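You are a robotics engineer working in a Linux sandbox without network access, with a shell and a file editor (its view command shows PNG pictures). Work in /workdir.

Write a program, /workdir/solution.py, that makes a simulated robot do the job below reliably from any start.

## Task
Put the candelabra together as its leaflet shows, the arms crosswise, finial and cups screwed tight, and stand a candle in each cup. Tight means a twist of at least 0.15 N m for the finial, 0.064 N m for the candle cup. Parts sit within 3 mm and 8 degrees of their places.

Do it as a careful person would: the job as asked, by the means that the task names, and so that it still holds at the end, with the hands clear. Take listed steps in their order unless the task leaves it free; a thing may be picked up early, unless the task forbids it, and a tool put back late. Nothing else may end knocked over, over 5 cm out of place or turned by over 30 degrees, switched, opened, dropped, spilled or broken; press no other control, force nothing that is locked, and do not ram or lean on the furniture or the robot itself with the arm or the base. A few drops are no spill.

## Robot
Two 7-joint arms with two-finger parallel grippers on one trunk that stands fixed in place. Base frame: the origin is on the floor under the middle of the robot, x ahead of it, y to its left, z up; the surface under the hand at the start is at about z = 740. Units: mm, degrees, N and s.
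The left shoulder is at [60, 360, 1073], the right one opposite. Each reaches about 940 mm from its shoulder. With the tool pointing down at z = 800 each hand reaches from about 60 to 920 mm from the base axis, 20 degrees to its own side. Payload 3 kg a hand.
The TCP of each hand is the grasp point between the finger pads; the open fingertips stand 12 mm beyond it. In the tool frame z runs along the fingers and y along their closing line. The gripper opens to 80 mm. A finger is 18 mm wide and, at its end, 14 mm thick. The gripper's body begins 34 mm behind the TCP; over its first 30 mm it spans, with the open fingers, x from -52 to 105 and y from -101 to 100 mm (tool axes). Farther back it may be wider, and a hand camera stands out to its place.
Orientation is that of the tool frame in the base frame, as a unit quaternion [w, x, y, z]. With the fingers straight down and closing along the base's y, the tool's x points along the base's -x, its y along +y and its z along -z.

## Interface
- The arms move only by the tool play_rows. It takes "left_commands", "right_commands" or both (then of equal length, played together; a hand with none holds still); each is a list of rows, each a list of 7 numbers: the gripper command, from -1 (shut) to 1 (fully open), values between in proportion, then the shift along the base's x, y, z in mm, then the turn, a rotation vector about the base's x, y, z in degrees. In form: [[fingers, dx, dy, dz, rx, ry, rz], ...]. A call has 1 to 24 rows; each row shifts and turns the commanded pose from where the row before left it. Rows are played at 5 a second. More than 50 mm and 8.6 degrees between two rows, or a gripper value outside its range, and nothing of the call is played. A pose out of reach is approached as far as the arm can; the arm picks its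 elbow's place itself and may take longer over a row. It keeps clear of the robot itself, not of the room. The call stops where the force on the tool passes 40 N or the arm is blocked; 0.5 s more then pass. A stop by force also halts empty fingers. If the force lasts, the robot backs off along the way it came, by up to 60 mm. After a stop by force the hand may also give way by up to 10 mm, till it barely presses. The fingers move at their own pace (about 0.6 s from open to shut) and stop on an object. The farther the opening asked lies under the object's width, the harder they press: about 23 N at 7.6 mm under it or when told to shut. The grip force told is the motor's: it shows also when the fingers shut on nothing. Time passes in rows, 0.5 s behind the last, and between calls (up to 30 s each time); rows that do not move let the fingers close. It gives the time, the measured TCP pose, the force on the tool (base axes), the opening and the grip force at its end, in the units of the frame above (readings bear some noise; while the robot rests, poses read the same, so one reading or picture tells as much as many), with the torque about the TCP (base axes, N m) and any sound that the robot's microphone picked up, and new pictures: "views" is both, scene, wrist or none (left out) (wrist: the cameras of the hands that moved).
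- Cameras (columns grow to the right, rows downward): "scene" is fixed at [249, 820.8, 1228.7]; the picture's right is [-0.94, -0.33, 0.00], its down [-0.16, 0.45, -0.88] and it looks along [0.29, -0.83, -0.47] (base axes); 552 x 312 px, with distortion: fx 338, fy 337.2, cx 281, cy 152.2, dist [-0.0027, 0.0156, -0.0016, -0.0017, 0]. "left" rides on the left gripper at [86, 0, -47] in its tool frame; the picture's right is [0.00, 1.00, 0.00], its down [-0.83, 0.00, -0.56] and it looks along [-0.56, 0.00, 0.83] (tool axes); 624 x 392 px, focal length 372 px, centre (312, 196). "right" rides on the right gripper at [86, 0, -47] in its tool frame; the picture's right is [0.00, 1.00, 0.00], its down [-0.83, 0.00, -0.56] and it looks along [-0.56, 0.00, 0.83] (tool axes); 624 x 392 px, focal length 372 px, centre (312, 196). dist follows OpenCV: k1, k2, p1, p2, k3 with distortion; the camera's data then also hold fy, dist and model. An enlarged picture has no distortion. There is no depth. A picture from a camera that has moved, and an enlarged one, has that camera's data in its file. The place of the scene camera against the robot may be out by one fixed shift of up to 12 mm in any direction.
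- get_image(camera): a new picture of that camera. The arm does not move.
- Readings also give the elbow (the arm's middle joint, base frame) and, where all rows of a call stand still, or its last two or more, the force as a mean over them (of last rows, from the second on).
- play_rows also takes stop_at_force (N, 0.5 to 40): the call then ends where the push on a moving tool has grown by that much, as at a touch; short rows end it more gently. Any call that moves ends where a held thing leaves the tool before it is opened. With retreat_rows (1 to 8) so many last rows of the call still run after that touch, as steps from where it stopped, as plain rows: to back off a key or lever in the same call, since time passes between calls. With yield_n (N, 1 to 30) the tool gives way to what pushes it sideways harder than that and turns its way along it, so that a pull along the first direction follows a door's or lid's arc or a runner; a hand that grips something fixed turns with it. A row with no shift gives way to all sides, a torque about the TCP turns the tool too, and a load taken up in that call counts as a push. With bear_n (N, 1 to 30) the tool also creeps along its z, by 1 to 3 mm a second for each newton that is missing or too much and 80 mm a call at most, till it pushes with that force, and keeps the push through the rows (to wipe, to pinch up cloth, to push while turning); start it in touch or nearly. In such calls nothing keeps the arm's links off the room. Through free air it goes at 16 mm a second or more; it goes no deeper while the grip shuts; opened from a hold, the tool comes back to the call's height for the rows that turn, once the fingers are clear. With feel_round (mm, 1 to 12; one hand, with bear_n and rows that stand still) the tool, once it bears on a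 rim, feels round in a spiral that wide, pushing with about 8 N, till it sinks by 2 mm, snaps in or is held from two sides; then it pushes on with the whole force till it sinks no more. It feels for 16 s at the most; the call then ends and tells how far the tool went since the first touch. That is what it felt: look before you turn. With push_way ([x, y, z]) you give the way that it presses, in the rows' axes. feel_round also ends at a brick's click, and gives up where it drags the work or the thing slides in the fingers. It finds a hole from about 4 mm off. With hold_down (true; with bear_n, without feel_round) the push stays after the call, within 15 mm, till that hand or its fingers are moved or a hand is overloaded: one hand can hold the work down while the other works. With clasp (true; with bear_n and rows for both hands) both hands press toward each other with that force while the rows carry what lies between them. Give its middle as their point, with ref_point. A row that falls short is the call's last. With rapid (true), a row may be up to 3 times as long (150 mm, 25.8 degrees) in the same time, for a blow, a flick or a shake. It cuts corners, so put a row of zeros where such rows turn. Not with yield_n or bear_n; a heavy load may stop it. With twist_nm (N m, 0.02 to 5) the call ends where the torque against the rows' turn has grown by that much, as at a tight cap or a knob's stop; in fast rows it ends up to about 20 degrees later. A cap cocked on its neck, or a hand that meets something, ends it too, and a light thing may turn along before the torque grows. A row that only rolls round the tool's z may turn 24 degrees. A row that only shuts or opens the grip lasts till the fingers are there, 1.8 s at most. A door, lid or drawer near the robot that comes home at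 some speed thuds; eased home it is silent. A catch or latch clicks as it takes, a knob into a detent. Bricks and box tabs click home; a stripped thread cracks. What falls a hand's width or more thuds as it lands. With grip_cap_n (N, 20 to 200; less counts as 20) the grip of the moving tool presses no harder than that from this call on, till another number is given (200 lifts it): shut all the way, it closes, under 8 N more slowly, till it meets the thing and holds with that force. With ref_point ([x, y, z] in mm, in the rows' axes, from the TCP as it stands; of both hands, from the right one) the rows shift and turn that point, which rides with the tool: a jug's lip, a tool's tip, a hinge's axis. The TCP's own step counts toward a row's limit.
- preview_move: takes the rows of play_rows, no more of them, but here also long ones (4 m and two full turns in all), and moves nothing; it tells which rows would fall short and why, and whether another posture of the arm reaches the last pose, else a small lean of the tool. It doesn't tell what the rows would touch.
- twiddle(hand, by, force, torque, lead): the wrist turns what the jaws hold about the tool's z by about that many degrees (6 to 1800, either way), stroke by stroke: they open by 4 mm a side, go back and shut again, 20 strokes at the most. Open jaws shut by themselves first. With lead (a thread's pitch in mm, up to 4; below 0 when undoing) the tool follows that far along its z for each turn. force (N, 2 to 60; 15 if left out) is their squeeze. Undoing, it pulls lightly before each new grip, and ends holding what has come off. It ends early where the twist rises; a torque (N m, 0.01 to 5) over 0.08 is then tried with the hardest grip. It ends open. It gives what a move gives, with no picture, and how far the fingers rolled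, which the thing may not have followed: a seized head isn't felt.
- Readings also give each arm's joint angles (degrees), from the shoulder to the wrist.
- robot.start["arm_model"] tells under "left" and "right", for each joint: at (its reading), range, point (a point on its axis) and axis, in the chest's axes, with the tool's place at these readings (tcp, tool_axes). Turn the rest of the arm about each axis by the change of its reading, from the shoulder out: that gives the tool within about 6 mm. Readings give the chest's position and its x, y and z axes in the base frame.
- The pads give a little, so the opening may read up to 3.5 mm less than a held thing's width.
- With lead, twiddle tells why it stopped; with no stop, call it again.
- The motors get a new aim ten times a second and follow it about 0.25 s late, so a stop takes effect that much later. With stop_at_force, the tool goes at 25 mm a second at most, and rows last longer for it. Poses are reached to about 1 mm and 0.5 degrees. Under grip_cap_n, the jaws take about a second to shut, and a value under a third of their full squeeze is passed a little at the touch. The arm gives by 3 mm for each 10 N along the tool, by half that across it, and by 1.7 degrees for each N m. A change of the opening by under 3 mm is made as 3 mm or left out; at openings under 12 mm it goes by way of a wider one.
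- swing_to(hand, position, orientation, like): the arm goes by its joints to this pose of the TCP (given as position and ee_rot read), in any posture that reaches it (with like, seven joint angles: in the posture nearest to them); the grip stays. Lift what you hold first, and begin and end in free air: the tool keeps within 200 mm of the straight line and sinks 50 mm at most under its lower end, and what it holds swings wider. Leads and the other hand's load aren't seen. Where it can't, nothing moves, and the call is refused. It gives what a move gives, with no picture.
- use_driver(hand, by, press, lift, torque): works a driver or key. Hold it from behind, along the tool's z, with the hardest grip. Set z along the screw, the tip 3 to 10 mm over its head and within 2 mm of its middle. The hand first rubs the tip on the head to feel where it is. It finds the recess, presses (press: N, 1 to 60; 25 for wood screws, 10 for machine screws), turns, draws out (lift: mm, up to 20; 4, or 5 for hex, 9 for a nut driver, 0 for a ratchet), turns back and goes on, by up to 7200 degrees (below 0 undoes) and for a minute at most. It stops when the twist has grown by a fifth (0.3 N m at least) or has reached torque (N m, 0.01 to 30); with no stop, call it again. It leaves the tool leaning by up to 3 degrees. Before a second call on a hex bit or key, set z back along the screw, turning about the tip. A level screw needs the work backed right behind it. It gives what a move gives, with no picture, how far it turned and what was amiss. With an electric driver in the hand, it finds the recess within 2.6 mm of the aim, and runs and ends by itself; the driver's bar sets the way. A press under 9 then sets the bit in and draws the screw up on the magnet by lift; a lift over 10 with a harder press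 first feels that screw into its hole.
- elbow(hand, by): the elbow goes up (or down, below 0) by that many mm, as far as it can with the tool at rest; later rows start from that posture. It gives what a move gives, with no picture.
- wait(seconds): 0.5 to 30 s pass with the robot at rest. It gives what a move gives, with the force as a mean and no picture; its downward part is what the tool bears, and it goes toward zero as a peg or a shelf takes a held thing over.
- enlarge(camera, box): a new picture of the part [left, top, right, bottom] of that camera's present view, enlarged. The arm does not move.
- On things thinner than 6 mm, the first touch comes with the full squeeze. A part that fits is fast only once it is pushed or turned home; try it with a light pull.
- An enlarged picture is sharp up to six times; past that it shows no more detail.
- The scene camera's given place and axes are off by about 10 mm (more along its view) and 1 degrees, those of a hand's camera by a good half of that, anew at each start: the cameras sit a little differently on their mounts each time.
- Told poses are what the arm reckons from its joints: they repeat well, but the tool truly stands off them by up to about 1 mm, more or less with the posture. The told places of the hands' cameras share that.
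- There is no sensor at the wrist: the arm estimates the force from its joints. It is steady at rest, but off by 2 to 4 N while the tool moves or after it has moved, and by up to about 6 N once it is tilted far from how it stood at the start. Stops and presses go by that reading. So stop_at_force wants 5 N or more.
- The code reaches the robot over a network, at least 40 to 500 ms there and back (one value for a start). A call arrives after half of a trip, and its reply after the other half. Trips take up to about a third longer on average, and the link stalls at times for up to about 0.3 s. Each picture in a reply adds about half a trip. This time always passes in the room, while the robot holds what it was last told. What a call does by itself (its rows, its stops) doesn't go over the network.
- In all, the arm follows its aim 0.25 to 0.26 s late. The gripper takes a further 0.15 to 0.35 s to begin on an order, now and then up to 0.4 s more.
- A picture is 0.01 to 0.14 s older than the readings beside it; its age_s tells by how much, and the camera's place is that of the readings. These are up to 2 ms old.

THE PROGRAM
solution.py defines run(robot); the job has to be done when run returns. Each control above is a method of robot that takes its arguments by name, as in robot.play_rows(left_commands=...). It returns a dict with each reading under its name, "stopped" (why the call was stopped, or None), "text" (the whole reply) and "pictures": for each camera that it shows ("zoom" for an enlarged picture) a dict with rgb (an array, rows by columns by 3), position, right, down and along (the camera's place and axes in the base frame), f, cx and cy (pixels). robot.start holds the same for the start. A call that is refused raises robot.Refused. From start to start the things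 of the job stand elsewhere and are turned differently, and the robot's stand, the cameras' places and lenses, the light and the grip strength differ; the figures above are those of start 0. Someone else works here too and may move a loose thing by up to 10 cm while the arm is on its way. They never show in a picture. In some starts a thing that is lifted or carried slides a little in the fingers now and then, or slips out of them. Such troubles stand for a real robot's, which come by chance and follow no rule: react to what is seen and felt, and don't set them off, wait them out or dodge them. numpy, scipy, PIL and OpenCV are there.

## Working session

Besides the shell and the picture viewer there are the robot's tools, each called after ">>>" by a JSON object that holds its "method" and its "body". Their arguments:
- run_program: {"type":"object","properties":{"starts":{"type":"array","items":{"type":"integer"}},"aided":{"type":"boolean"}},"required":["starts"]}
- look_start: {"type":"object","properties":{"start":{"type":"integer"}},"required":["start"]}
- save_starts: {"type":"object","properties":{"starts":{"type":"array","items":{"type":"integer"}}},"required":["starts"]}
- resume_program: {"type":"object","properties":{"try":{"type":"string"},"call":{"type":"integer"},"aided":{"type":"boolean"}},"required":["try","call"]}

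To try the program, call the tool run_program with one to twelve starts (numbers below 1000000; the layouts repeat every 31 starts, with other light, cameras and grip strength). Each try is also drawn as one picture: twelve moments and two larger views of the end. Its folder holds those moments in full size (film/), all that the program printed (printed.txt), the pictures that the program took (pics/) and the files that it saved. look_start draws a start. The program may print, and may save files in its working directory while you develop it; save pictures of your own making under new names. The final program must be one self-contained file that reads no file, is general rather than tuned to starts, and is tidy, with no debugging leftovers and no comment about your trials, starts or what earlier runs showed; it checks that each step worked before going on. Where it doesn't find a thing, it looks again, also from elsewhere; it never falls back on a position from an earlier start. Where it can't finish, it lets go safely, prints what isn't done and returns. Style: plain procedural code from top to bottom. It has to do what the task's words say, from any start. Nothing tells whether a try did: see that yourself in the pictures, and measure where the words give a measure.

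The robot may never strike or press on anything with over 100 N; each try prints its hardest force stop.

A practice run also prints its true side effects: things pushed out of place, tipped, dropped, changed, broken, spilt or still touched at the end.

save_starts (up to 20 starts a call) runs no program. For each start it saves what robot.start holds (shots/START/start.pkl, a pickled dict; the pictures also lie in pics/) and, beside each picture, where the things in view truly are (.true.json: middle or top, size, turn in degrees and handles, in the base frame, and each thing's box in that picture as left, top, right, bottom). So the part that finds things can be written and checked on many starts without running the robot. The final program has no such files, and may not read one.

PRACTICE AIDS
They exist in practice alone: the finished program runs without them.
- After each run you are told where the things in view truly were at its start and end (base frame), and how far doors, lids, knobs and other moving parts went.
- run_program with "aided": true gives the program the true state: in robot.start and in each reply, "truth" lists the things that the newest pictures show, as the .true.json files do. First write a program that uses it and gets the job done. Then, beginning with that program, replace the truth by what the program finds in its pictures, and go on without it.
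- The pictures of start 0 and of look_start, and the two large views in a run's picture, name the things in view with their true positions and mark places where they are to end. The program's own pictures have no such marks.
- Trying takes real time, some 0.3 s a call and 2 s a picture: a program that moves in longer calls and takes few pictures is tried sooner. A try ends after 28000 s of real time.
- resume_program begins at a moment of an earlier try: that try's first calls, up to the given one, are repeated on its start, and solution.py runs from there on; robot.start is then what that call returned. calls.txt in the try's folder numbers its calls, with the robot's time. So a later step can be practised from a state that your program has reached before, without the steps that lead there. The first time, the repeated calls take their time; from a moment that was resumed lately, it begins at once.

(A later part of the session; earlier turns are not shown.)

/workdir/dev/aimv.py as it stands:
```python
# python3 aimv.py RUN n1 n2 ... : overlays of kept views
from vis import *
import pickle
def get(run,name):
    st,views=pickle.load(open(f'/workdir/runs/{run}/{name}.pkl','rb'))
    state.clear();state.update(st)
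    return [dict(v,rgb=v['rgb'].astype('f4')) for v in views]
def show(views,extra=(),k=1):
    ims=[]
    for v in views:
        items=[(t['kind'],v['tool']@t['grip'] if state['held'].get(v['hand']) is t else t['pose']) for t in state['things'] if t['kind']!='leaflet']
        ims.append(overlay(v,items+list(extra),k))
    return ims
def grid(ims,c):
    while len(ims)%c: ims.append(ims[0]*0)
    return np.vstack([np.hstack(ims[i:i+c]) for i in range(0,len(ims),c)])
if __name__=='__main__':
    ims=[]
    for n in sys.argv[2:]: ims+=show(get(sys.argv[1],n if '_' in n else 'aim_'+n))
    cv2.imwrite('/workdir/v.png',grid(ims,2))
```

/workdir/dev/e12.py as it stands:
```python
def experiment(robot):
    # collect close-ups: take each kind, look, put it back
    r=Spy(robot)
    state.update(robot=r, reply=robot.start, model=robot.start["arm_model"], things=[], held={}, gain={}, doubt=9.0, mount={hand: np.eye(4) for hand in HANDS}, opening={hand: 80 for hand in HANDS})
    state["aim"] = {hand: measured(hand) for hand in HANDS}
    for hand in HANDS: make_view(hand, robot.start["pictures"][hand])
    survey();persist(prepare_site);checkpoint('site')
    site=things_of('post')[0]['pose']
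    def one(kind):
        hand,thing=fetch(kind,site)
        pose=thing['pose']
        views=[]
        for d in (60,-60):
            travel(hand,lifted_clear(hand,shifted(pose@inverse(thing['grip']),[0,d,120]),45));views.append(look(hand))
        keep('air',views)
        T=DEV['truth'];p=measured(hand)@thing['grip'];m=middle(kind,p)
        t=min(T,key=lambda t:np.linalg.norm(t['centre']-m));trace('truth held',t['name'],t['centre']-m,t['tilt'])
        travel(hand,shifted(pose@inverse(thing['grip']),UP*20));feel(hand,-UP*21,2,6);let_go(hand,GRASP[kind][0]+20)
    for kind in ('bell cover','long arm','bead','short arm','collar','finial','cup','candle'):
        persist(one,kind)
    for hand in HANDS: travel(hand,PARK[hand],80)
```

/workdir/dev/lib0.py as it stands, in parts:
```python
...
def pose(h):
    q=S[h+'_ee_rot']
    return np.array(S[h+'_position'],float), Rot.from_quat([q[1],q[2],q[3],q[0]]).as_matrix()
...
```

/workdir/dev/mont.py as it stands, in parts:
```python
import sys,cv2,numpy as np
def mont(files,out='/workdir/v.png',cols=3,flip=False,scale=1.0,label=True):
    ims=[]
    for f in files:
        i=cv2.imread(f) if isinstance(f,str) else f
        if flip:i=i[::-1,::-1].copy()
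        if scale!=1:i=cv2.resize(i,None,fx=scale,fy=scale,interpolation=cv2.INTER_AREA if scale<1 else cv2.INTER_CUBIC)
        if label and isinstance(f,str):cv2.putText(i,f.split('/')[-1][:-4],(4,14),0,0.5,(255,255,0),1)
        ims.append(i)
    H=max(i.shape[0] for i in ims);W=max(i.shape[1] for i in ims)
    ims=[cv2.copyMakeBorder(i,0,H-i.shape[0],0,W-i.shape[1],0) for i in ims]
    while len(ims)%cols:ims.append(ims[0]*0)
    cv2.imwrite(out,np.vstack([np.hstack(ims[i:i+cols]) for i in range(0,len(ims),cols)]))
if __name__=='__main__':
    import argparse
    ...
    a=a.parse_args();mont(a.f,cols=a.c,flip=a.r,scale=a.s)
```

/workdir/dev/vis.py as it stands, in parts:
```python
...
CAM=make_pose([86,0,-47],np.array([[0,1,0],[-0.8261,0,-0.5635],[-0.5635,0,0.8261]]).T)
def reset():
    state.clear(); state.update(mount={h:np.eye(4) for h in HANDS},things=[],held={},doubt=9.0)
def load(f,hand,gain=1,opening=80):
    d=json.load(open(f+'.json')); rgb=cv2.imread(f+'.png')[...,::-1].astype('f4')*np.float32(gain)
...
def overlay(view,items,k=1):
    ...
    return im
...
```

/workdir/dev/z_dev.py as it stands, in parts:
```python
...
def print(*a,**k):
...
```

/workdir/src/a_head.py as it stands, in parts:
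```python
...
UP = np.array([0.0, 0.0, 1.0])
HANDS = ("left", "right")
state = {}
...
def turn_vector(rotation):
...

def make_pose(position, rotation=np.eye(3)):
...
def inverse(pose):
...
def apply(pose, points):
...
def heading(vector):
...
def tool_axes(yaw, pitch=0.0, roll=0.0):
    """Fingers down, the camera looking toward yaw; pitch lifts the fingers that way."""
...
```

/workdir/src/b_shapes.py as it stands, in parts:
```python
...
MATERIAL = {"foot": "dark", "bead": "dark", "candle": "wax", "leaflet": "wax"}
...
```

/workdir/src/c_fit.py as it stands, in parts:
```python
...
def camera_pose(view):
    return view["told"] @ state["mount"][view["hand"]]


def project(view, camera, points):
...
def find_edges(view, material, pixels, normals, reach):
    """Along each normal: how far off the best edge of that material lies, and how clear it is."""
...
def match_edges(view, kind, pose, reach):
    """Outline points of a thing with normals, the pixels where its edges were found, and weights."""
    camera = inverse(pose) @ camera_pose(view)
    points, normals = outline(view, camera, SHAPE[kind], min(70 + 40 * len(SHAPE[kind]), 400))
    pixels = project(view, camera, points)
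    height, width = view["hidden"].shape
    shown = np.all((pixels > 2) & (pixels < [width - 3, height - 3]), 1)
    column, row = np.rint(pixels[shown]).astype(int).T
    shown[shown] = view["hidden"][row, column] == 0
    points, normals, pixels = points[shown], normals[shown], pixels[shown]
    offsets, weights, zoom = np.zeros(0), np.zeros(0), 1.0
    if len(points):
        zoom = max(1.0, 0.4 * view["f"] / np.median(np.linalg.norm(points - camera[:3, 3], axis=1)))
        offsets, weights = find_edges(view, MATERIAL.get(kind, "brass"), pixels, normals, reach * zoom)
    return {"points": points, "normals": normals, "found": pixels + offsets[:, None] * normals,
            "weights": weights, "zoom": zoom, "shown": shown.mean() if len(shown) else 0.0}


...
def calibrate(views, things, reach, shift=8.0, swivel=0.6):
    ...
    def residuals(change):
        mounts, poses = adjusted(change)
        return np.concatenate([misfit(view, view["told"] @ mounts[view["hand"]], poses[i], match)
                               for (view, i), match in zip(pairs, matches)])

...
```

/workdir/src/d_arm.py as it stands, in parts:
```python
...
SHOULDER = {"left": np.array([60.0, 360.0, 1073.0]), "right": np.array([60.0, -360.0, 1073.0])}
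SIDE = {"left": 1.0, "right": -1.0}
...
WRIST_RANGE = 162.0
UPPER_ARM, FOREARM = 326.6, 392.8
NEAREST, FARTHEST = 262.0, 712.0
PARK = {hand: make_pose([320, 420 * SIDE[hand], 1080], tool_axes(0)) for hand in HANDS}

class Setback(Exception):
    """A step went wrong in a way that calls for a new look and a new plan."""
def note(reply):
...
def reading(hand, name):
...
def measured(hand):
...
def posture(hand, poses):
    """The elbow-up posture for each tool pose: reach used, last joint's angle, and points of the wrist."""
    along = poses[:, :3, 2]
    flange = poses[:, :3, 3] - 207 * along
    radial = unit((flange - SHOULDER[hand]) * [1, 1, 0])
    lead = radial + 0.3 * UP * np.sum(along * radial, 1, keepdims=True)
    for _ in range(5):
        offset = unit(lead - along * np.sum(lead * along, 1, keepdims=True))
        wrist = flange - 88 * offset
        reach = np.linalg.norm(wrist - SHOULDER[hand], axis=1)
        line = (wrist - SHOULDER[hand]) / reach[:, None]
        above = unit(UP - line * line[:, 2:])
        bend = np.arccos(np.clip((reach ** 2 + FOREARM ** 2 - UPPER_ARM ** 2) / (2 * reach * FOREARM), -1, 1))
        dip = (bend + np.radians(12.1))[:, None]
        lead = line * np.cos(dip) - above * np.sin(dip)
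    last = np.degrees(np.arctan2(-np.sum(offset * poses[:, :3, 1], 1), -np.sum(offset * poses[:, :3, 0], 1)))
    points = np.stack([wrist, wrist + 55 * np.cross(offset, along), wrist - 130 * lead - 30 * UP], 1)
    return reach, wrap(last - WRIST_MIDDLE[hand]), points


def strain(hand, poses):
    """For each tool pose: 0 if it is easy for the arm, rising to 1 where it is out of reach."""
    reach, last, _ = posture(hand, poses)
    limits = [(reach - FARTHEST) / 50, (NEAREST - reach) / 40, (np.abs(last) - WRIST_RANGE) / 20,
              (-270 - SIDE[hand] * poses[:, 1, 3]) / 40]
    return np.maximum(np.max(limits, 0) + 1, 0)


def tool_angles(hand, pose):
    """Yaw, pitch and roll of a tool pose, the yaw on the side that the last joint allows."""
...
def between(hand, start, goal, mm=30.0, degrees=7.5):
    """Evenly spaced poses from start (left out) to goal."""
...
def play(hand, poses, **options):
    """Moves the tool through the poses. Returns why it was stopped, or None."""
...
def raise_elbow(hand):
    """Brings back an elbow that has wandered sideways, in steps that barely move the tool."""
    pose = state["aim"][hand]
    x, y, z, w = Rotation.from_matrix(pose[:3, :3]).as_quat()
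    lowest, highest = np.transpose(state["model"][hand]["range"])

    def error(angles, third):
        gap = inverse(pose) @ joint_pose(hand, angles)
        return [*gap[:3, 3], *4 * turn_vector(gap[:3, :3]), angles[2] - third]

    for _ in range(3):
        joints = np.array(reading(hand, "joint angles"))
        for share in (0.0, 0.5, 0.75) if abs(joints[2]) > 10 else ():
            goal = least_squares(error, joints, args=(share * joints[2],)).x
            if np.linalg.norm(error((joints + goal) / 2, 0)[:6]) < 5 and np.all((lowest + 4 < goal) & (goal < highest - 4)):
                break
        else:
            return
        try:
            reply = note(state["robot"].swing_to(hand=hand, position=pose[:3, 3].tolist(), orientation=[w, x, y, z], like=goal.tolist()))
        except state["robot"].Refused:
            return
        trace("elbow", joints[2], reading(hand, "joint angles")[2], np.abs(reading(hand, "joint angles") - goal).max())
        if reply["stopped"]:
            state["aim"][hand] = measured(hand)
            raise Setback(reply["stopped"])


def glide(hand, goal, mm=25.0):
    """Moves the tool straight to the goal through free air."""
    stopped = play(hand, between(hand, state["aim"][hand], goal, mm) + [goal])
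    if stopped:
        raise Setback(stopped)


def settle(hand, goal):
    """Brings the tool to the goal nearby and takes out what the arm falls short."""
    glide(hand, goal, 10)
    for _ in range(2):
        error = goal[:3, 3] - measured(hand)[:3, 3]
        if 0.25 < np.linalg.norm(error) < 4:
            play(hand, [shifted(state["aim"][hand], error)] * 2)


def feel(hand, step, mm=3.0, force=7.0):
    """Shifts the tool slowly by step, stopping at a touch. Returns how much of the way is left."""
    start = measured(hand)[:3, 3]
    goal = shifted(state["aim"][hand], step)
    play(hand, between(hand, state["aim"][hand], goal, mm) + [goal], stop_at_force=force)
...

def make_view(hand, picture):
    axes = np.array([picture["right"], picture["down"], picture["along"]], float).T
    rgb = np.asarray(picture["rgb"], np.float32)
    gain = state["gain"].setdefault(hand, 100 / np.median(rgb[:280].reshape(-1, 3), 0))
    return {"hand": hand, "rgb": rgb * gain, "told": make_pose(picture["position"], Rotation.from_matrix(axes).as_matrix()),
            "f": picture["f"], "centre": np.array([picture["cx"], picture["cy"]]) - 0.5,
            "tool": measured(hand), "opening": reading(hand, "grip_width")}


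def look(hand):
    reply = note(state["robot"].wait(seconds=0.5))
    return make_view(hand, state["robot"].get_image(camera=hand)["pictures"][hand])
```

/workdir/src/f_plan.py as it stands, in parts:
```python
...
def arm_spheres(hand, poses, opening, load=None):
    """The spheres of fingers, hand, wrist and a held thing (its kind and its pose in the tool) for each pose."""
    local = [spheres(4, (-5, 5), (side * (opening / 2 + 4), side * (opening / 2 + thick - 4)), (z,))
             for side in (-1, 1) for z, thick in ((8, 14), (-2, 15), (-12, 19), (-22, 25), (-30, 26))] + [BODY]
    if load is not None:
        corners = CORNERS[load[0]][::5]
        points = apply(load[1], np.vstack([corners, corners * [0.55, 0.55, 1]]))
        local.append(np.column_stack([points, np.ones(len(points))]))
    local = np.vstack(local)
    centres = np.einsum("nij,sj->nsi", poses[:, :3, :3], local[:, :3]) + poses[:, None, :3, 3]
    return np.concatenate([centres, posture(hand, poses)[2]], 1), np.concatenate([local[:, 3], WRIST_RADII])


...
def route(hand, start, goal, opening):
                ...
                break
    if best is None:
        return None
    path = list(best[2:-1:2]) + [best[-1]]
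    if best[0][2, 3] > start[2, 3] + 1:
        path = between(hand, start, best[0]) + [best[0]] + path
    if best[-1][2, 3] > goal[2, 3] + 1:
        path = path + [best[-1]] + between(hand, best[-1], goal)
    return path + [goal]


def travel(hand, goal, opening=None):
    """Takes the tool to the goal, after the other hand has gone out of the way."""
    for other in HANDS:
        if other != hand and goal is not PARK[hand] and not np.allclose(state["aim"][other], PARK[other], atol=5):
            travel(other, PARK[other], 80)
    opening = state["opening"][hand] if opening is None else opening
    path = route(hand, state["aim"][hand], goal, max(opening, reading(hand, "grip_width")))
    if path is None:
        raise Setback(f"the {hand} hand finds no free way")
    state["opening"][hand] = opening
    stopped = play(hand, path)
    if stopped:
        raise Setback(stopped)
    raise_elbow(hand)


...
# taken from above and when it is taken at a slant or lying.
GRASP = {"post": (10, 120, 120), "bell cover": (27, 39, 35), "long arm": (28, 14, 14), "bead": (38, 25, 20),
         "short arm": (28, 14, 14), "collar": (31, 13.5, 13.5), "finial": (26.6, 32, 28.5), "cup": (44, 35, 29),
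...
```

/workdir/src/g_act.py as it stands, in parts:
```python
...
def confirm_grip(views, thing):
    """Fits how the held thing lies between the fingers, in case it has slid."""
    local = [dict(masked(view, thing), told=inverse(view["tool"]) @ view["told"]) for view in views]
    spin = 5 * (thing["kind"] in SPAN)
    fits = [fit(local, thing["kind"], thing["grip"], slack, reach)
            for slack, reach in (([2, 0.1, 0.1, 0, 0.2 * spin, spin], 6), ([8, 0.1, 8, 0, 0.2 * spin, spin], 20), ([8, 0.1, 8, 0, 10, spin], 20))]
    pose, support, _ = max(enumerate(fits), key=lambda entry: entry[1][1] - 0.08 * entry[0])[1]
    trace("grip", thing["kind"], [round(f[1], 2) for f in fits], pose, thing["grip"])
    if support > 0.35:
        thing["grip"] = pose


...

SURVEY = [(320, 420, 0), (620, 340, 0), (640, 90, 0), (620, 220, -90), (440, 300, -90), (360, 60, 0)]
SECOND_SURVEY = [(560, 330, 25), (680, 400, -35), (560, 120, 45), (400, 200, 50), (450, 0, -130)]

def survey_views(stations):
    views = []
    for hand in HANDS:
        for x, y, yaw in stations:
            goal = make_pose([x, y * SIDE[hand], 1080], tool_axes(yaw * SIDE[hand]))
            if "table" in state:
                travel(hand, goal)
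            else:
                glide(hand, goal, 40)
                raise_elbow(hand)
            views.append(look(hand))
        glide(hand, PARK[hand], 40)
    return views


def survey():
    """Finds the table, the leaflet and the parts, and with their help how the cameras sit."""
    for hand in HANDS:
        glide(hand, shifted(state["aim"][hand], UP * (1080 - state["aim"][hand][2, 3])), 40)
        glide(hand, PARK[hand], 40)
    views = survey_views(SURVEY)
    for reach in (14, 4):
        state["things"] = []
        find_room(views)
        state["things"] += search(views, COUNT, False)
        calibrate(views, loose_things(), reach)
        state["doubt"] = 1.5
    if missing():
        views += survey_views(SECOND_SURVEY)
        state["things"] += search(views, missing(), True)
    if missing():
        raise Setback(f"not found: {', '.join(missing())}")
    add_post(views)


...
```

View /workdir/v.png

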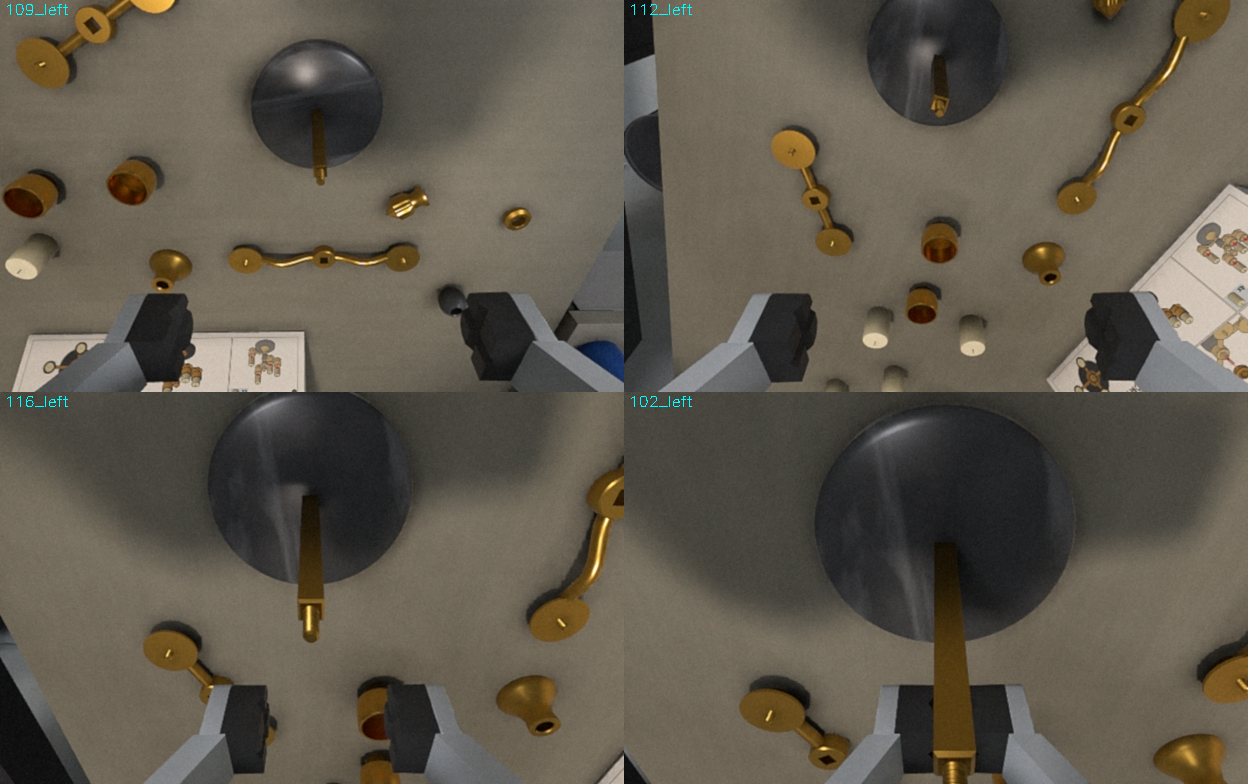

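```bash
cd /workdir/dev; cat > heldv.py <<'E'
from aimv import *
def held_sets(runs,prefix='held'):
    for run in runs:
        for f in sorted(glob.glob(f'/workdir/runs/{run}/{prefix}_*.pkl'),key=lambda f:int(f[:-4].split('_')[-1])):
            views=get(run,os.path.basename(f)[:-4]);hand,thing=list(state['held'].items())[0]
            yield run,os.path.basename(f)[:-4],views,hand,thing
if __name__=='__main__':
    ims=[]
    for run,n,views,hand,thing in held_sets([sys.argv[1]]):
        v=views[-1]
        im=overlay(v,[(thing['kind'],v['tool']@thing['grip'])],2)[330:,380:900].copy()
        cv2.putText(im,n+' '+thing['kind'],(5,20),0,0.6,(0,255,255),1);ims.append(im)
    cv2.imwrite('/workdir/v.png',grid(ims,4))
E
python3 heldv.py 019_start5
```

```text
(no output)
```

View /workdir/v.png

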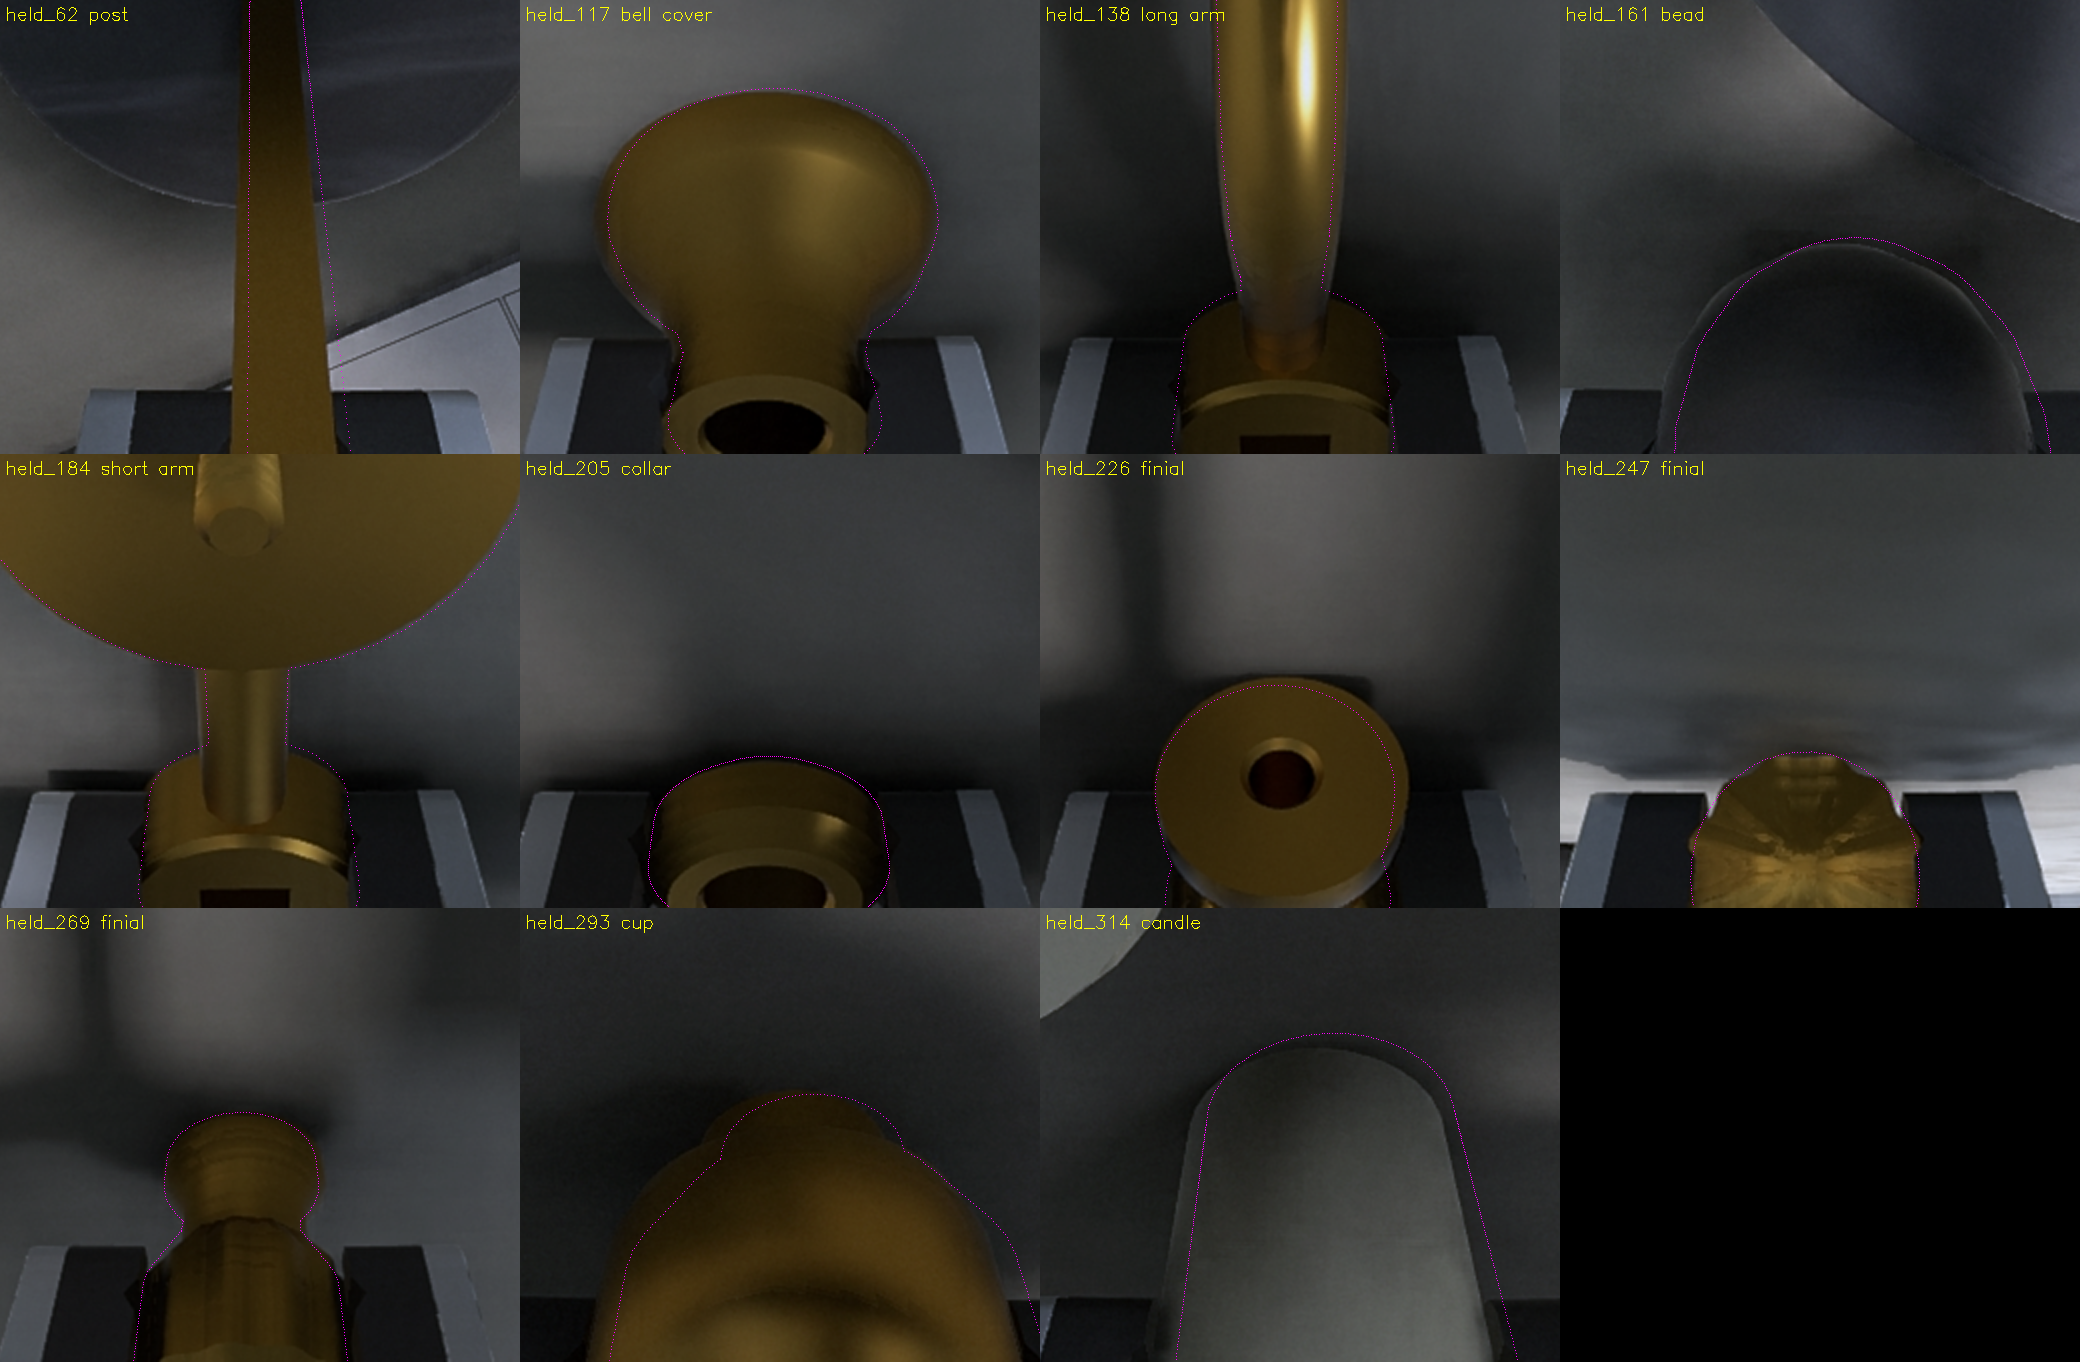

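```bash
cd /workdir/dev; python3 - <<'E'
from heldv import *
for run,n,views,hand,thing in held_sets(['019_start5','019_start2']):
    v=views[-1];rel=inverse(v['tool'])@v['told'];c=inverse(v['tool'])@camera_pose(v)
    print(run,n,hand,thing['kind'],rel[:3,3].round(1),turn_vector(rel[:3,:3]@CAM[:3,:3].T).round(2),c[:3,3].round(1),turn_vector(c[:3,:3]@CAM[:3,:3].T).round(2),'tcp px',project(v,c,[0,0,0]).round(1),thing['grip'][:3,3].round(1),v['centre'],round(v['f'],1))
E
```

```text
019_start5 held_62 right post [ 84.9  -1.8 -48. ] [-0.08  0.13  0.03] [ 76.6  -4.8 -34.5] [0.43 0.3  0.24] tcp px [339.3 425.6] [-1.000e-01  2.000e-01  1.202e+02] [311.5 195.5] 371.8
019_start5 held_117 left bell cover [ 86.6  -1.4 -47. ] [-0.04  0.13 -0.01] [ 91.5  -0.7 -49.9] [0.08 0.52 0.41] tcp px [317.1 390. ] [ 0.4  0.  39.1] [311.5 195.5] 371.8
019_start5 held_138 left long arm [ 87.1   0.1 -47.2] [ 0.    0.15 -0.05] [ 92.1   0.8 -50.1] [0.12 0.53 0.36] tcp px [311.1 390.5] [ 0.3 -0.  14.1] [311.5 195.5] 371.8
019_start5 held_161 right bead [ 84.3  -1.7 -48.4] [-0.    0.15  0.01] [ 75.9  -5.1 -34.4] [0.5  0.32 0.22] tcp px [341.3 424.6] [ 0.1  0.  25.3] [311.5 195.5] 371.8
019_start5 held_184 left short arm [ 87.2  -0.5 -46.9] [0.09 0.07 0.04] [ 92.1   0.3 -49.8] [0.21 0.45 0.45] tcp px [314.  391.3] [-0.1 -0.  14.6] [311.5 195.5] 371.8
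019_start5 held_205 left collar [ 87.1  -0.7 -46.7] [-0.1   0.08 -0.05] [ 92.1  -0.  -49.6] [0.02 0.47 0.36] tcp px [314. 392.] [ 0.5 -0.  13.2] [311.5 195.5] 371.8
019_start5 held_226 left finial [ 87.2   0.6 -46.8] [-0.09  0.06 -0.01] [ 92.2   1.3 -49.7] [0.03 0.45 0.4 ] tcp px [308.8 391.6] [28.4 -0.  -2.2] [311.5 195.5] 371.8
019_start5 held_247 left finial [ 84.8  -0.2 -46.3] [ 0.    0.13 -0.01] [ 89.7   0.6 -49.2] [0.12 0.51 0.41] tcp px [312.2 389. ] [-24.7  -0.   16.2] [311.5 195.5] 371.8
019_start5 held_269 left finial [ 87.4   0.3 -47. ] [-0.1   0.09 -0.02] [ 92.3   1.1 -49.8] [0.02 0.47 0.39] tcp px [309.8 391.5] [-0.2  0.  31.6] [311.5 195.5] 371.8
019_start5 held_293 right cup [ 86.2  -2.2 -48.2] [-0.05  0.07  0.02] [ 77.8  -5.7 -34.3] [0.46 0.24 0.23] tcp px [343.7 429.5] [ 0.3  0.  34.4] [311.5 195.5] 371.8
019_start5 held_314 right candle [ 85.8  -2.3 -48.1] [ 0.04  0.13 -0.08] [ 77.4  -5.7 -34.1] [0.54 0.3  0.13] tcp px [343.9 429.9] [-0.3 -0.1 40.6] [311.5 195.5] 371.8
019_start2 held_64 left short arm [ 84.6  -0.8 -46.9] [-0.05  0.19 -0.02] [ 86.   -4.8 -60.9] [-0.12  0.59  0.17] tcp px [330.1 338. ] [-0.4 -0.  14.4] [311.5 195.5] 371.8
019_start2 held_84 left post [ 84.7  -0.8 -46.7] [0.01 0.02 0.02] [ 86.1  -4.8 -60.7] [-0.07  0.42  0.21] tcp px [330.5 337.6] [ -0.5   0.2 120.6] [311.5 195.5] 371.8
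019_start2 held_103 left post [ 84.6  -0.9 -46.8] [-0.04  0.17 -0.01] [ 86.   -4.9 -60.9] [-0.12  0.57  0.19] tcp px [330.5 337.8] [  0.2  -0.3 119.9] [311.5 195.5] 371.8
019_start2 held_164 right bell cover [ 87.9  -0.9 -47.9] [ 0.03  0.   -0.02] [ 81.6   0.8 -38.4] [-0.09  0.07  0.  ] tcp px [307.5 415.1] [ 0.1  0.1 38.8] [311.5 195.5] 371.8
019_start2 held_186 left long arm [ 84.4  -0.6 -46.7] [-0.08  0.08  0.03] [ 86.   -4.7 -60.8] [-0.16  0.48  0.23] tcp px [330.1 337.5] [ 0.2  0.  13.9] [311.5 195.5] 371.8
019_start2 held_207 left bead [ 84.7  -0.8 -46.7] [ 0.02  0.05 -0.02] [ 86.2  -4.9 -60.8] [-0.06  0.45  0.18] tcp px [330.7 337.8] [-0.1  0.1 25.3] [311.5 195.5] 371.8
019_start2 held_228 left short arm [ 85.   -1.  -46.7] [-0.05  0.11  0.03] [ 86.6  -5.2 -60.8] [-0.13  0.51  0.22] tcp px [331.7 339.2] [ 0.2  0.  14.8] [311.5 195.5] 371.8
019_start2 held_250 left collar [ 84.9  -1.4 -47.2] [-0.03  0.14  0.  ] [ 86.5  -5.5 -61.3] [-0.1   0.54  0.2 ] tcp px [333.  337.7] [ 0.   0.  12.5] [311.5 195.5] 371.8
019_start2 held_272 left finial [ 85.3  -1.6 -46.9] [-0.    0.09 -0.07] [ 86.9  -5.7 -61. ] [-0.08  0.49  0.13] tcp px [333.3 338.9] [28.6 -0.  -1.7] [311.5 195.5] 371.8
019_start2 held_297 left finial [ 85.2   1.3 -46.7] [ 0.03  0.22 -0.02] [ 86.7  -2.9 -60.8] [-0.05  0.62  0.17] tcp px [323.1 340.2] [-23.    0.   16.6] [311.5 195.5] 371.8
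019_start2 held_322 left finial [ 87.4   0.7 -46.6] [ 0.03 -0.   -0.05] [ 89.   -3.4 -60.8] [-0.05  0.4   0.14] tcp px [324.8 343.9] [ 0.1  0.1 32.1] [311.5 195.5] 371.8
019_start2 held_341 left cup [ 87.5   0.  -46.4] [-0.01  0.02 -0.  ] [ 89.   -4.1 -60.5] [-0.09  0.42  0.19] tcp px [327.6 345. ] [-0.6  0.1 35.1] [311.5 195.5] 371.8
019_start2 held_363 right candle [ 85.9  -2.3 -48. ] [-0.06  0.1  -0.01] [ 79.7  -0.6 -38.5] [-0.18  0.17  0.02] tcp px [313.9 410.7] [ 0.3  0.1 40.8] [311.5 195.5] 371.8
```

```bash
cd /workdir/dev; cat ../runs/019_start5/pics/0{09,13}_left.json 2>/dev/null| tr -d ' \n'; echo; python3 - <<'E'
from heldv import *
import pickle
s=pickle.load(open('/workdir/shots/5/start.pkl','rb'))
print({k:s[k] for k in s if k.startswith('left')});print({k:v for k,v in s['pictures']['left'].items() if k!='rgb'})
for run,n,views,hand,thing in held_sets(['019_start5']):
    for v in views:
        print(hand,v['tool'][:3,3].round(0),tool_angles(hand,v['tool']).round(0),(v['told'][:3,3]-apply(v['tool'],CAM[:3,3])).round(1))
E
```

```text
{"position":[233.3,418.9,1126.9],"right":[0.0005,1.0,0.0017],"down":[0.8276,-0.0013,0.5613],"along":[0.5613,0.0011,-0.8276],"f":371.8,"cx":312.0,"cy":196.0,"age_s":0.027}
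{'left_position': [574.7, 170.4, 1079.1], 'left_ee_rot': [0.0, 0.001, 1.0, 0.001], 'left_ft_force': [0.0, 0.0, 0.0], 'left_ft_torque': [0.0, 0.0, 0.0], 'left_grip_width': 80.0, 'left_gripper_force': 0.0, 'left_joint angles': [15.6, -0.2, 4.6, 117.5, 0.0, 62.7, 20.2], 'left_elbow': [137.0, 331.9, 1388.8]}
{'position': array([ 487.9,  169.6, 1125.7]), 'right': array([7.0e-04, 1.0e+00, 1.4e-03]), 'down': array([ 0.8273, -0.0013,  0.5618]), 'along': array([ 5.618e-01,  8.000e-04, -8.273e-01]), 'f': 371.8, 'cx': 312.0, 'cy': 196.0, 'age_s': 0.044}
right [719.  -7. 920.] [-33.   0.  -0.] [ 0.3 -2.5  1.2]
right [720.  -9. 860.] [-33.   0.  -0.] [-0.1 -2.1  1. ]
left [488. 228. 839.] [0. 0. 0.] [-0.5 -1.3 -0.1]
left [488. 228. 779.] [0. 0. 0.] [-0.6 -1.4  0. ]
left [817. 298. 814.] [58. -0.  0.] [-0.5 -1.2 -0.3]
left [816. 298. 754.] [58. -0.  0.] [-0.7 -0.9  0.2]
right [547. -62. 825.] [-40.   0.  -0.] [ 0.1 -2.1  1. ]
right [548. -62. 765.] [-40.   0.  -0.] [ 0.2 -2.4  1.4]
left [564. 366. 814.] [36.  0.  0.] [-0.3 -0.8 -0. ]
left [562. 365. 755.] [36. -0.  0.] [-0.7 -1.1 -0.1]
left [717. 142. 814.] [40.  0.  0.] [-0.6 -1.2 -0. ]
left [716. 142. 753.] [40.  0.  0.] [-0.4 -1.3 -0.3]
left [643. 164. 814.] [73. -0. -0.] [-0.9 -0.8 -0. ]
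left [642. 163. 753.] [74.  1.  0.] [-0.9 -1.  -0.2]
left [650. 191. 809.] [-107.   30.    0.] [-0.9 -1.3 -0.4]
left [645. 166. 757.] [-106.   28.   -0.] [-0.6 -1.3 -0.1]
left [640. 180. 831.] [80.  0.  0.] [-0.6 -1.2  0. ]
left [639. 178. 772.] [80.  0. -0.] [-0.6 -1.3 -0. ]
right [ 361. -118.  835.] [ 0. -0.  0.] [ 0.1 -2.   1.1]
right [ 363. -120.  775.] [ 0. -0.  0.] [-0.2 -2.2  1.2]
right [ 595. -185.  841.] [0. 0. 0.] [-0.  -1.9  1.2]
right [ 596. -185.  781.] [-0.  0.  0.] [ 0.2 -2.3  1.1]
```

```bash
cd /workdir; ls runs/019_start0/pics | tail -42 | grep png | tr '\n' ' '; f=$(ls runs/019_start0/pics/*left.png | tail -1); python3 dev/mont.py -c 1 -s 2 $f
```

```text
086_right.png 089_right.png 093_right.png 096_right.png 103_left.png 111_left.png 115_left.png 118_left.png 130_left.png 138_left.png 141_left.png 146_left.png 153_left.png 156_left.png 160_left.png 167_left.png 170_left.png 175_left.png 181_left.png 185_left.png 189_left.png 
```

View /workdir/v.png

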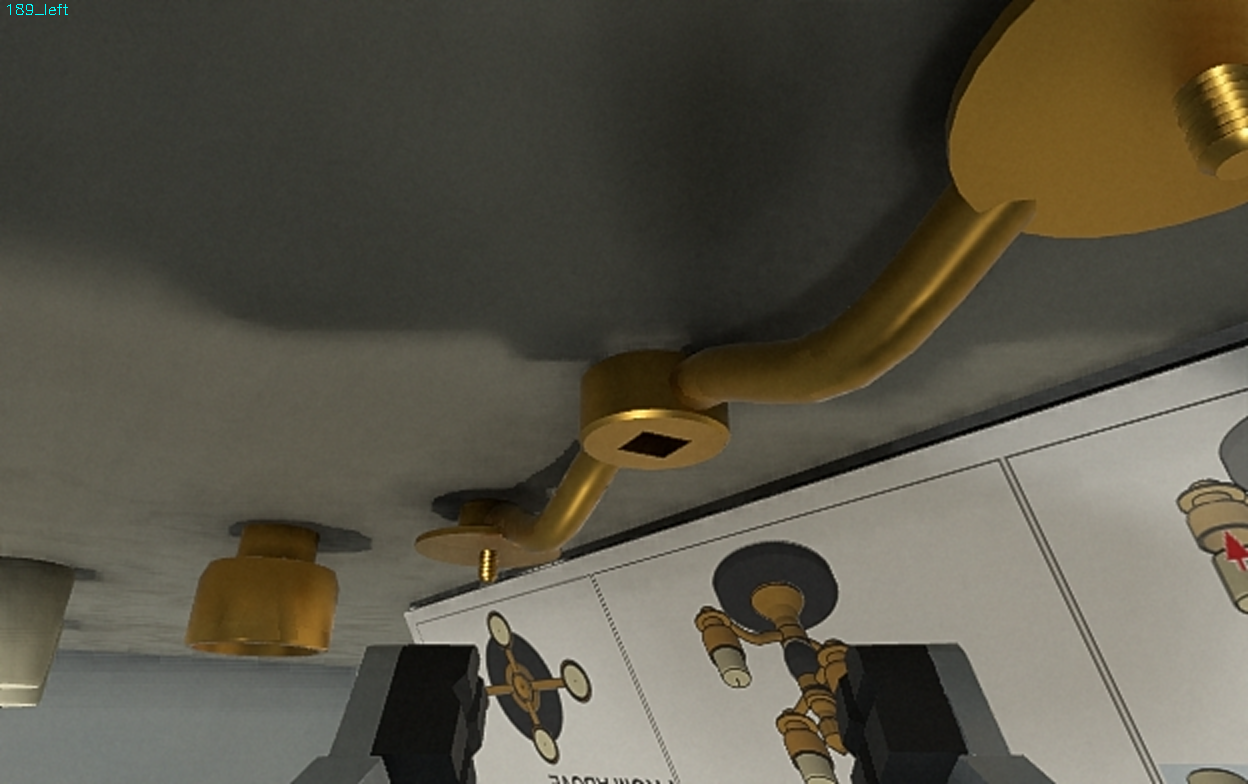

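```bash
cd /workdir; python3 - <<'E'
def sub(p,*pairs):
    s=open(p).read()
    for a,b in zip(pairs[::2],pairs[1::2]):
        assert a in s,(p,a)
        s=s.replace(a,b)
    open(p,'w').write(s)
open('dev/sub.py','w').write('''def sub(p,*pairs):
    s=open(p).read()
    for a,b in zip(pairs[::2],pairs[1::2]):
        assert a in s,(p,a)
        s=s.replace(a,b)
    open(p,'w').write(s)
def cut(p,a,b,new):
    s=open(p).read();i=s.index(a);j=s.index(b,i) if b else len(s)
    open(p,'w').write(s[:i]+new+s[j:])
''')
exec(open('dev/sub.py').read())
sub('src/c_fit.py','return view["told"] @ state["mount"][view["hand"]]','return view["tool"] @ state["mount"][view["hand"]]',
 'view["told"] @ mounts[view["hand"]]','view["tool"] @ mounts[view["hand"]]',
 '''    offsets, weights, zoom = np.zeros(0), np.zeros(0), 1.0
    if len(points):
        zoom = max(1.0, 0.4 * view["f"] / np.median(np.linalg.norm(points - camera[:3, 3], axis=1)))
        offsets, weights = find_edges(view, MATERIAL.get(kind, "brass"), pixels, normals, reach * zoom)
    return {"points": points, "normals": normals, "found": pixels + offsets[:, None] * normals,
''','''    zoom = np.maximum(0.45 * view["f"] / np.linalg.norm(points - camera[:3, 3], axis=1), 1.0)
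    offsets, weights = np.zeros(0), np.zeros(0)
    if len(points):
        offsets, weights = find_edges(view, MATERIAL.get(kind, "brass"), pixels, normals * zoom[:, None], reach)
    return {"points": points, "normals": normals, "found": pixels + (offsets * zoom)[:, None] * normals,
''')
cut('src/d_arm.py','def make_view(','def look(','''def make_view(hand, picture):
    """A hand camera's picture. Its pose is reckoned from the tool's, as that is what the arm is steered by."""
    rgb = np.asarray(picture["rgb"], np.float32)
    if hand not in state["mount"]:
        axes = Rotation.from_matrix(np.transpose([picture["right"], picture["down"], picture["along"]])).as_matrix()
        state["mount"][hand] = inverse(measured(hand)) @ make_pose(picture["position"], axes)
        state["gain"][hand] = 100 / np.median(rgb[:280].reshape(-1, 3), 0)
    return {"hand": hand, "rgb": rgb * state["gain"][hand], "tool": measured(hand), "opening": reading(hand, "grip_width"),
            "f": picture["f"], "centre": np.array([picture["cx"], picture["cy"]]) - 0.5}


''')
sub('src/d_arm.py','    reply = note(state["robot"].wait(seconds=0.5))\n    return make_view(hand, state["robot"].get_image(camera=hand)["pictures"][hand])',
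 '    note(state["robot"].wait(seconds=0.5))\n    return make_view(hand, state["robot"].get_image(camera=hand)["pictures"][hand])',
 'PARK = {hand: make_pose([320, 420 * SIDE[hand], 1080], tool_axes(0)) for hand in HANDS}','PARK = {hand: make_pose([440, 420 * SIDE[hand], 1070], tool_axes(-90 * SIDE[hand])) for hand in HANDS}\nOTHER = {"left": "right", "right": "left"}',
 '''    points = np.stack([wrist, wrist + 55 * np.cross(offset, along), wrist - 130 * lead - 30 * UP], 1)
''','''    elbow = wrist - FOREARM * (line * np.cos(bend)[:, None] - above * np.sin(bend)[:, None])
    points = np.stack([wrist, wrist + 55 * np.cross(offset, along), wrist - 130 * lead - 30 * UP, elbow], 1)
''',
 '''    reach, last, _ = posture(hand, poses)
    limits = [(reach - FARTHEST) / 50, (NEAREST - reach) / 40, (np.abs(last) - WRIST_RANGE) / 20,
              (-270 - SIDE[hand] * poses[:, 1, 3]) / 40]
''','''    reach, last, points = posture(hand, poses)
    apart = np.linalg.norm(poses[:, :2, 3] - PARK[OTHER[hand]][:2, 3], axis=1)
    limits = [(reach - FARTHEST) / 50, (NEAREST - reach) / 40, (np.abs(last) - WRIST_RANGE) / 20,
              (-250 - SIDE[hand] * poses[:, 1, 3]) / 40, (220 - apart) / 30, (SIDE[hand] * points[:, 3, 1] - 425) / 25]
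''',
 '''if abs(joints[2]) > 10 else ()''','''if abs(joints[2]) > 8 else ()''',
 '''            raise Setback(reply["stopped"])


def glide(hand, goal, mm=25.0):
    """Moves the tool straight to the goal through free air."""
    stopped = play(hand, between(hand, state["aim"][hand], goal, mm) + [goal])
    if stopped:
        raise Setback(stopped)
''','''            raise Setback(reply["stopped"])
        if abs(reading(hand, "joint angles")[2] - joints[2]) < 2:
            return


def follow(hand, path):
    """Moves the tool along a path through free air, minding the elbow after every few degrees round the shoulder."""
    bearings = [heading(pose[:3, 3] - SHOULDER[hand]) for pose in [state["aim"][hand]] + path]
    swept = np.cumsum(np.abs(np.diff(bearings)))
    legs = int(np.ceil(swept[-1] / 22 + 1e-6))
    ends = [int(np.searchsorted(swept, swept[-1] * leg / legs)) + 1 for leg in range(1, legs)] + [len(path)]
    for first, last in zip([0] + ends, ends):
        stopped = play(hand, path[first:last] + path[last - 1:last])
        if stopped:
            raise Setback(stopped)
        if swept[-1] > 8:
            raise_elbow(hand)


def glide(hand, goal, mm=25.0):
    """Moves the tool straight to the goal through free air."""
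    follow(hand, between(hand, state["aim"][hand], goal, mm) or [goal])
''')
sub('src/f_plan.py','posture(hand, poses)[2]], 1)','posture(hand, poses)[2][:, :3]], 1)',
 '''    return path + [goal]
''','''    return path
''','''    stopped = play(hand, path)
    if stopped:
        raise Setback(stopped)
    raise_elbow(hand)
''','''    follow(hand, path + [goal] * (path[-1] is not goal and not np.allclose(path[-1], goal)))
''','"post": (10, 120, 120)','"post": (10, 115, 115)')
sub('src/g_act.py','told=inverse(view["tool"]) @ view["told"])','tool=np.eye(4))',
 '''SURVEY = [(320, 420, 0), (620, 340, 0), (640, 90, 0), (620, 220, -90), (440, 300, -90), (360, 60, 0)]
SECOND_SURVEY = [(560, 330, 25), (680, 400, -35), (560, 120, 45), (400, 200, 50), (450, 0, -130)]''',
 '''SURVEY = [(440, 420, 0, -15), (620, 340, 0, 0), (640, 90, 0, 0), (620, 220, -90, 0), (440, 90, 0, -12), (450, 300, -90, 0)]
SECOND_SURVEY = [(560, 330, 25, 0), (680, 400, -35, 0), (560, 120, 45, 0), (450, 200, 50, 0), (470, 20, -130, 0)]''',
 'for x, y, yaw in stations:','for x, y, yaw, pitch in stations:','tool_axes(yaw * SIDE[hand]))\n            if "table"','tool_axes(yaw * SIDE[hand], pitch))\n            if "table"',
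 '''                glide(hand, goal, 40)
                raise_elbow(hand)
''','''                glide(hand, goal, 40)
''','''UP * (1080 - state["aim"][hand][2, 3])), 40)
        glide(hand, PARK[hand], 40)''','''UP * (1080 - state["aim"][hand][2, 3])), 40)
        glide(hand, make_pose(PARK[hand][:3, 3], tool_axes(0)), 40)''')
sub('src/h_job.py','mount={hand: np.eye(4) for hand in HANDS}','mount={}')
sub('dev/e12.py','mount={hand: np.eye(4) for hand in HANDS}','mount={}')
sub('dev/vis.py','mount={h:np.eye(4) for h in HANDS}','mount={h:CAM.copy() for h in HANDS}')
E
grep -n "def route" -A38 src/f_plan.py | tail -12; cd dev; python3 - <<'E'
from vis import *
for h in HANDS:
  for x,y,yaw,p in SURVEY+SECOND_SURVEY:
    P=make_pose([x,y*SIDE[h],1080],tool_axes(yaw*SIDE[h],p))[None];print(h,x,y,strain(h,P).round(2),posture(h,P)[2][0,3].round(0))
E
```

```text
134-    if best[-1][2, 3] > goal[2, 3] + 1:
135-        path = path + [best[-1]] + between(hand, best[-1], goal)
136-    return path
137-
138-
139-def travel(hand, goal, opening=None):
140-    """Takes the tool to the goal, after the other hand has gone out of the way."""
141-    for other in HANDS:
142-        if other != hand and goal is not PARK[hand] and not np.allclose(state["aim"][other], PARK[other], atol=5):
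143-            travel(other, PARK[other], 80)
144-    opening = state["opening"][hand] if opening is None else opening
145-    path = route(hand, state["aim"][hand], goal, max(opening, reading(hand, "grip_width")))
left 440 420 [0.] [  32.  356. 1398.]
left 620 340 [0.] [ 152.  357. 1386.]
left 640 90 [0.] [ 209.  290. 1355.]
left 620 220 [0.] [ 165.  334. 1381.]
left 440 90 [0.] [  90.  341. 1398.]
left 450 300 [0.] [ -11.  371. 1392.]
left 560 330 [0.] [  96.  358. 1398.]
left 680 400 [0.] [ 208.  370. 1364.]
left 560 120 [0.] [ 138.  322. 1388.]
left 450 200 [0.] [  20.  377. 1397.]
left 470 20 [0.] [ 111.  318. 1393.]
right 440 420 [0.] [  32. -356. 1398.]
right 620 340 [0.] [ 152. -357. 1386.]
right 640 90 [0.] [ 209. -290. 1355.]
right 620 220 [0.] [ 165. -334. 1381.]
right 440 90 [0.] [  90. -341. 1398.]
right 450 300 [0.] [ -11. -371. 1392.]
right 560 330 [0.] [  96. -358. 1398.]
right 680 400 [0.] [ 208. -370. 1364.]
right 560 120 [0.] [ 138. -322. 1388.]
right 450 200 [0.] [  20. -377. 1397.]
right 470 20 [0.] [ 111. -318. 1393.]
```

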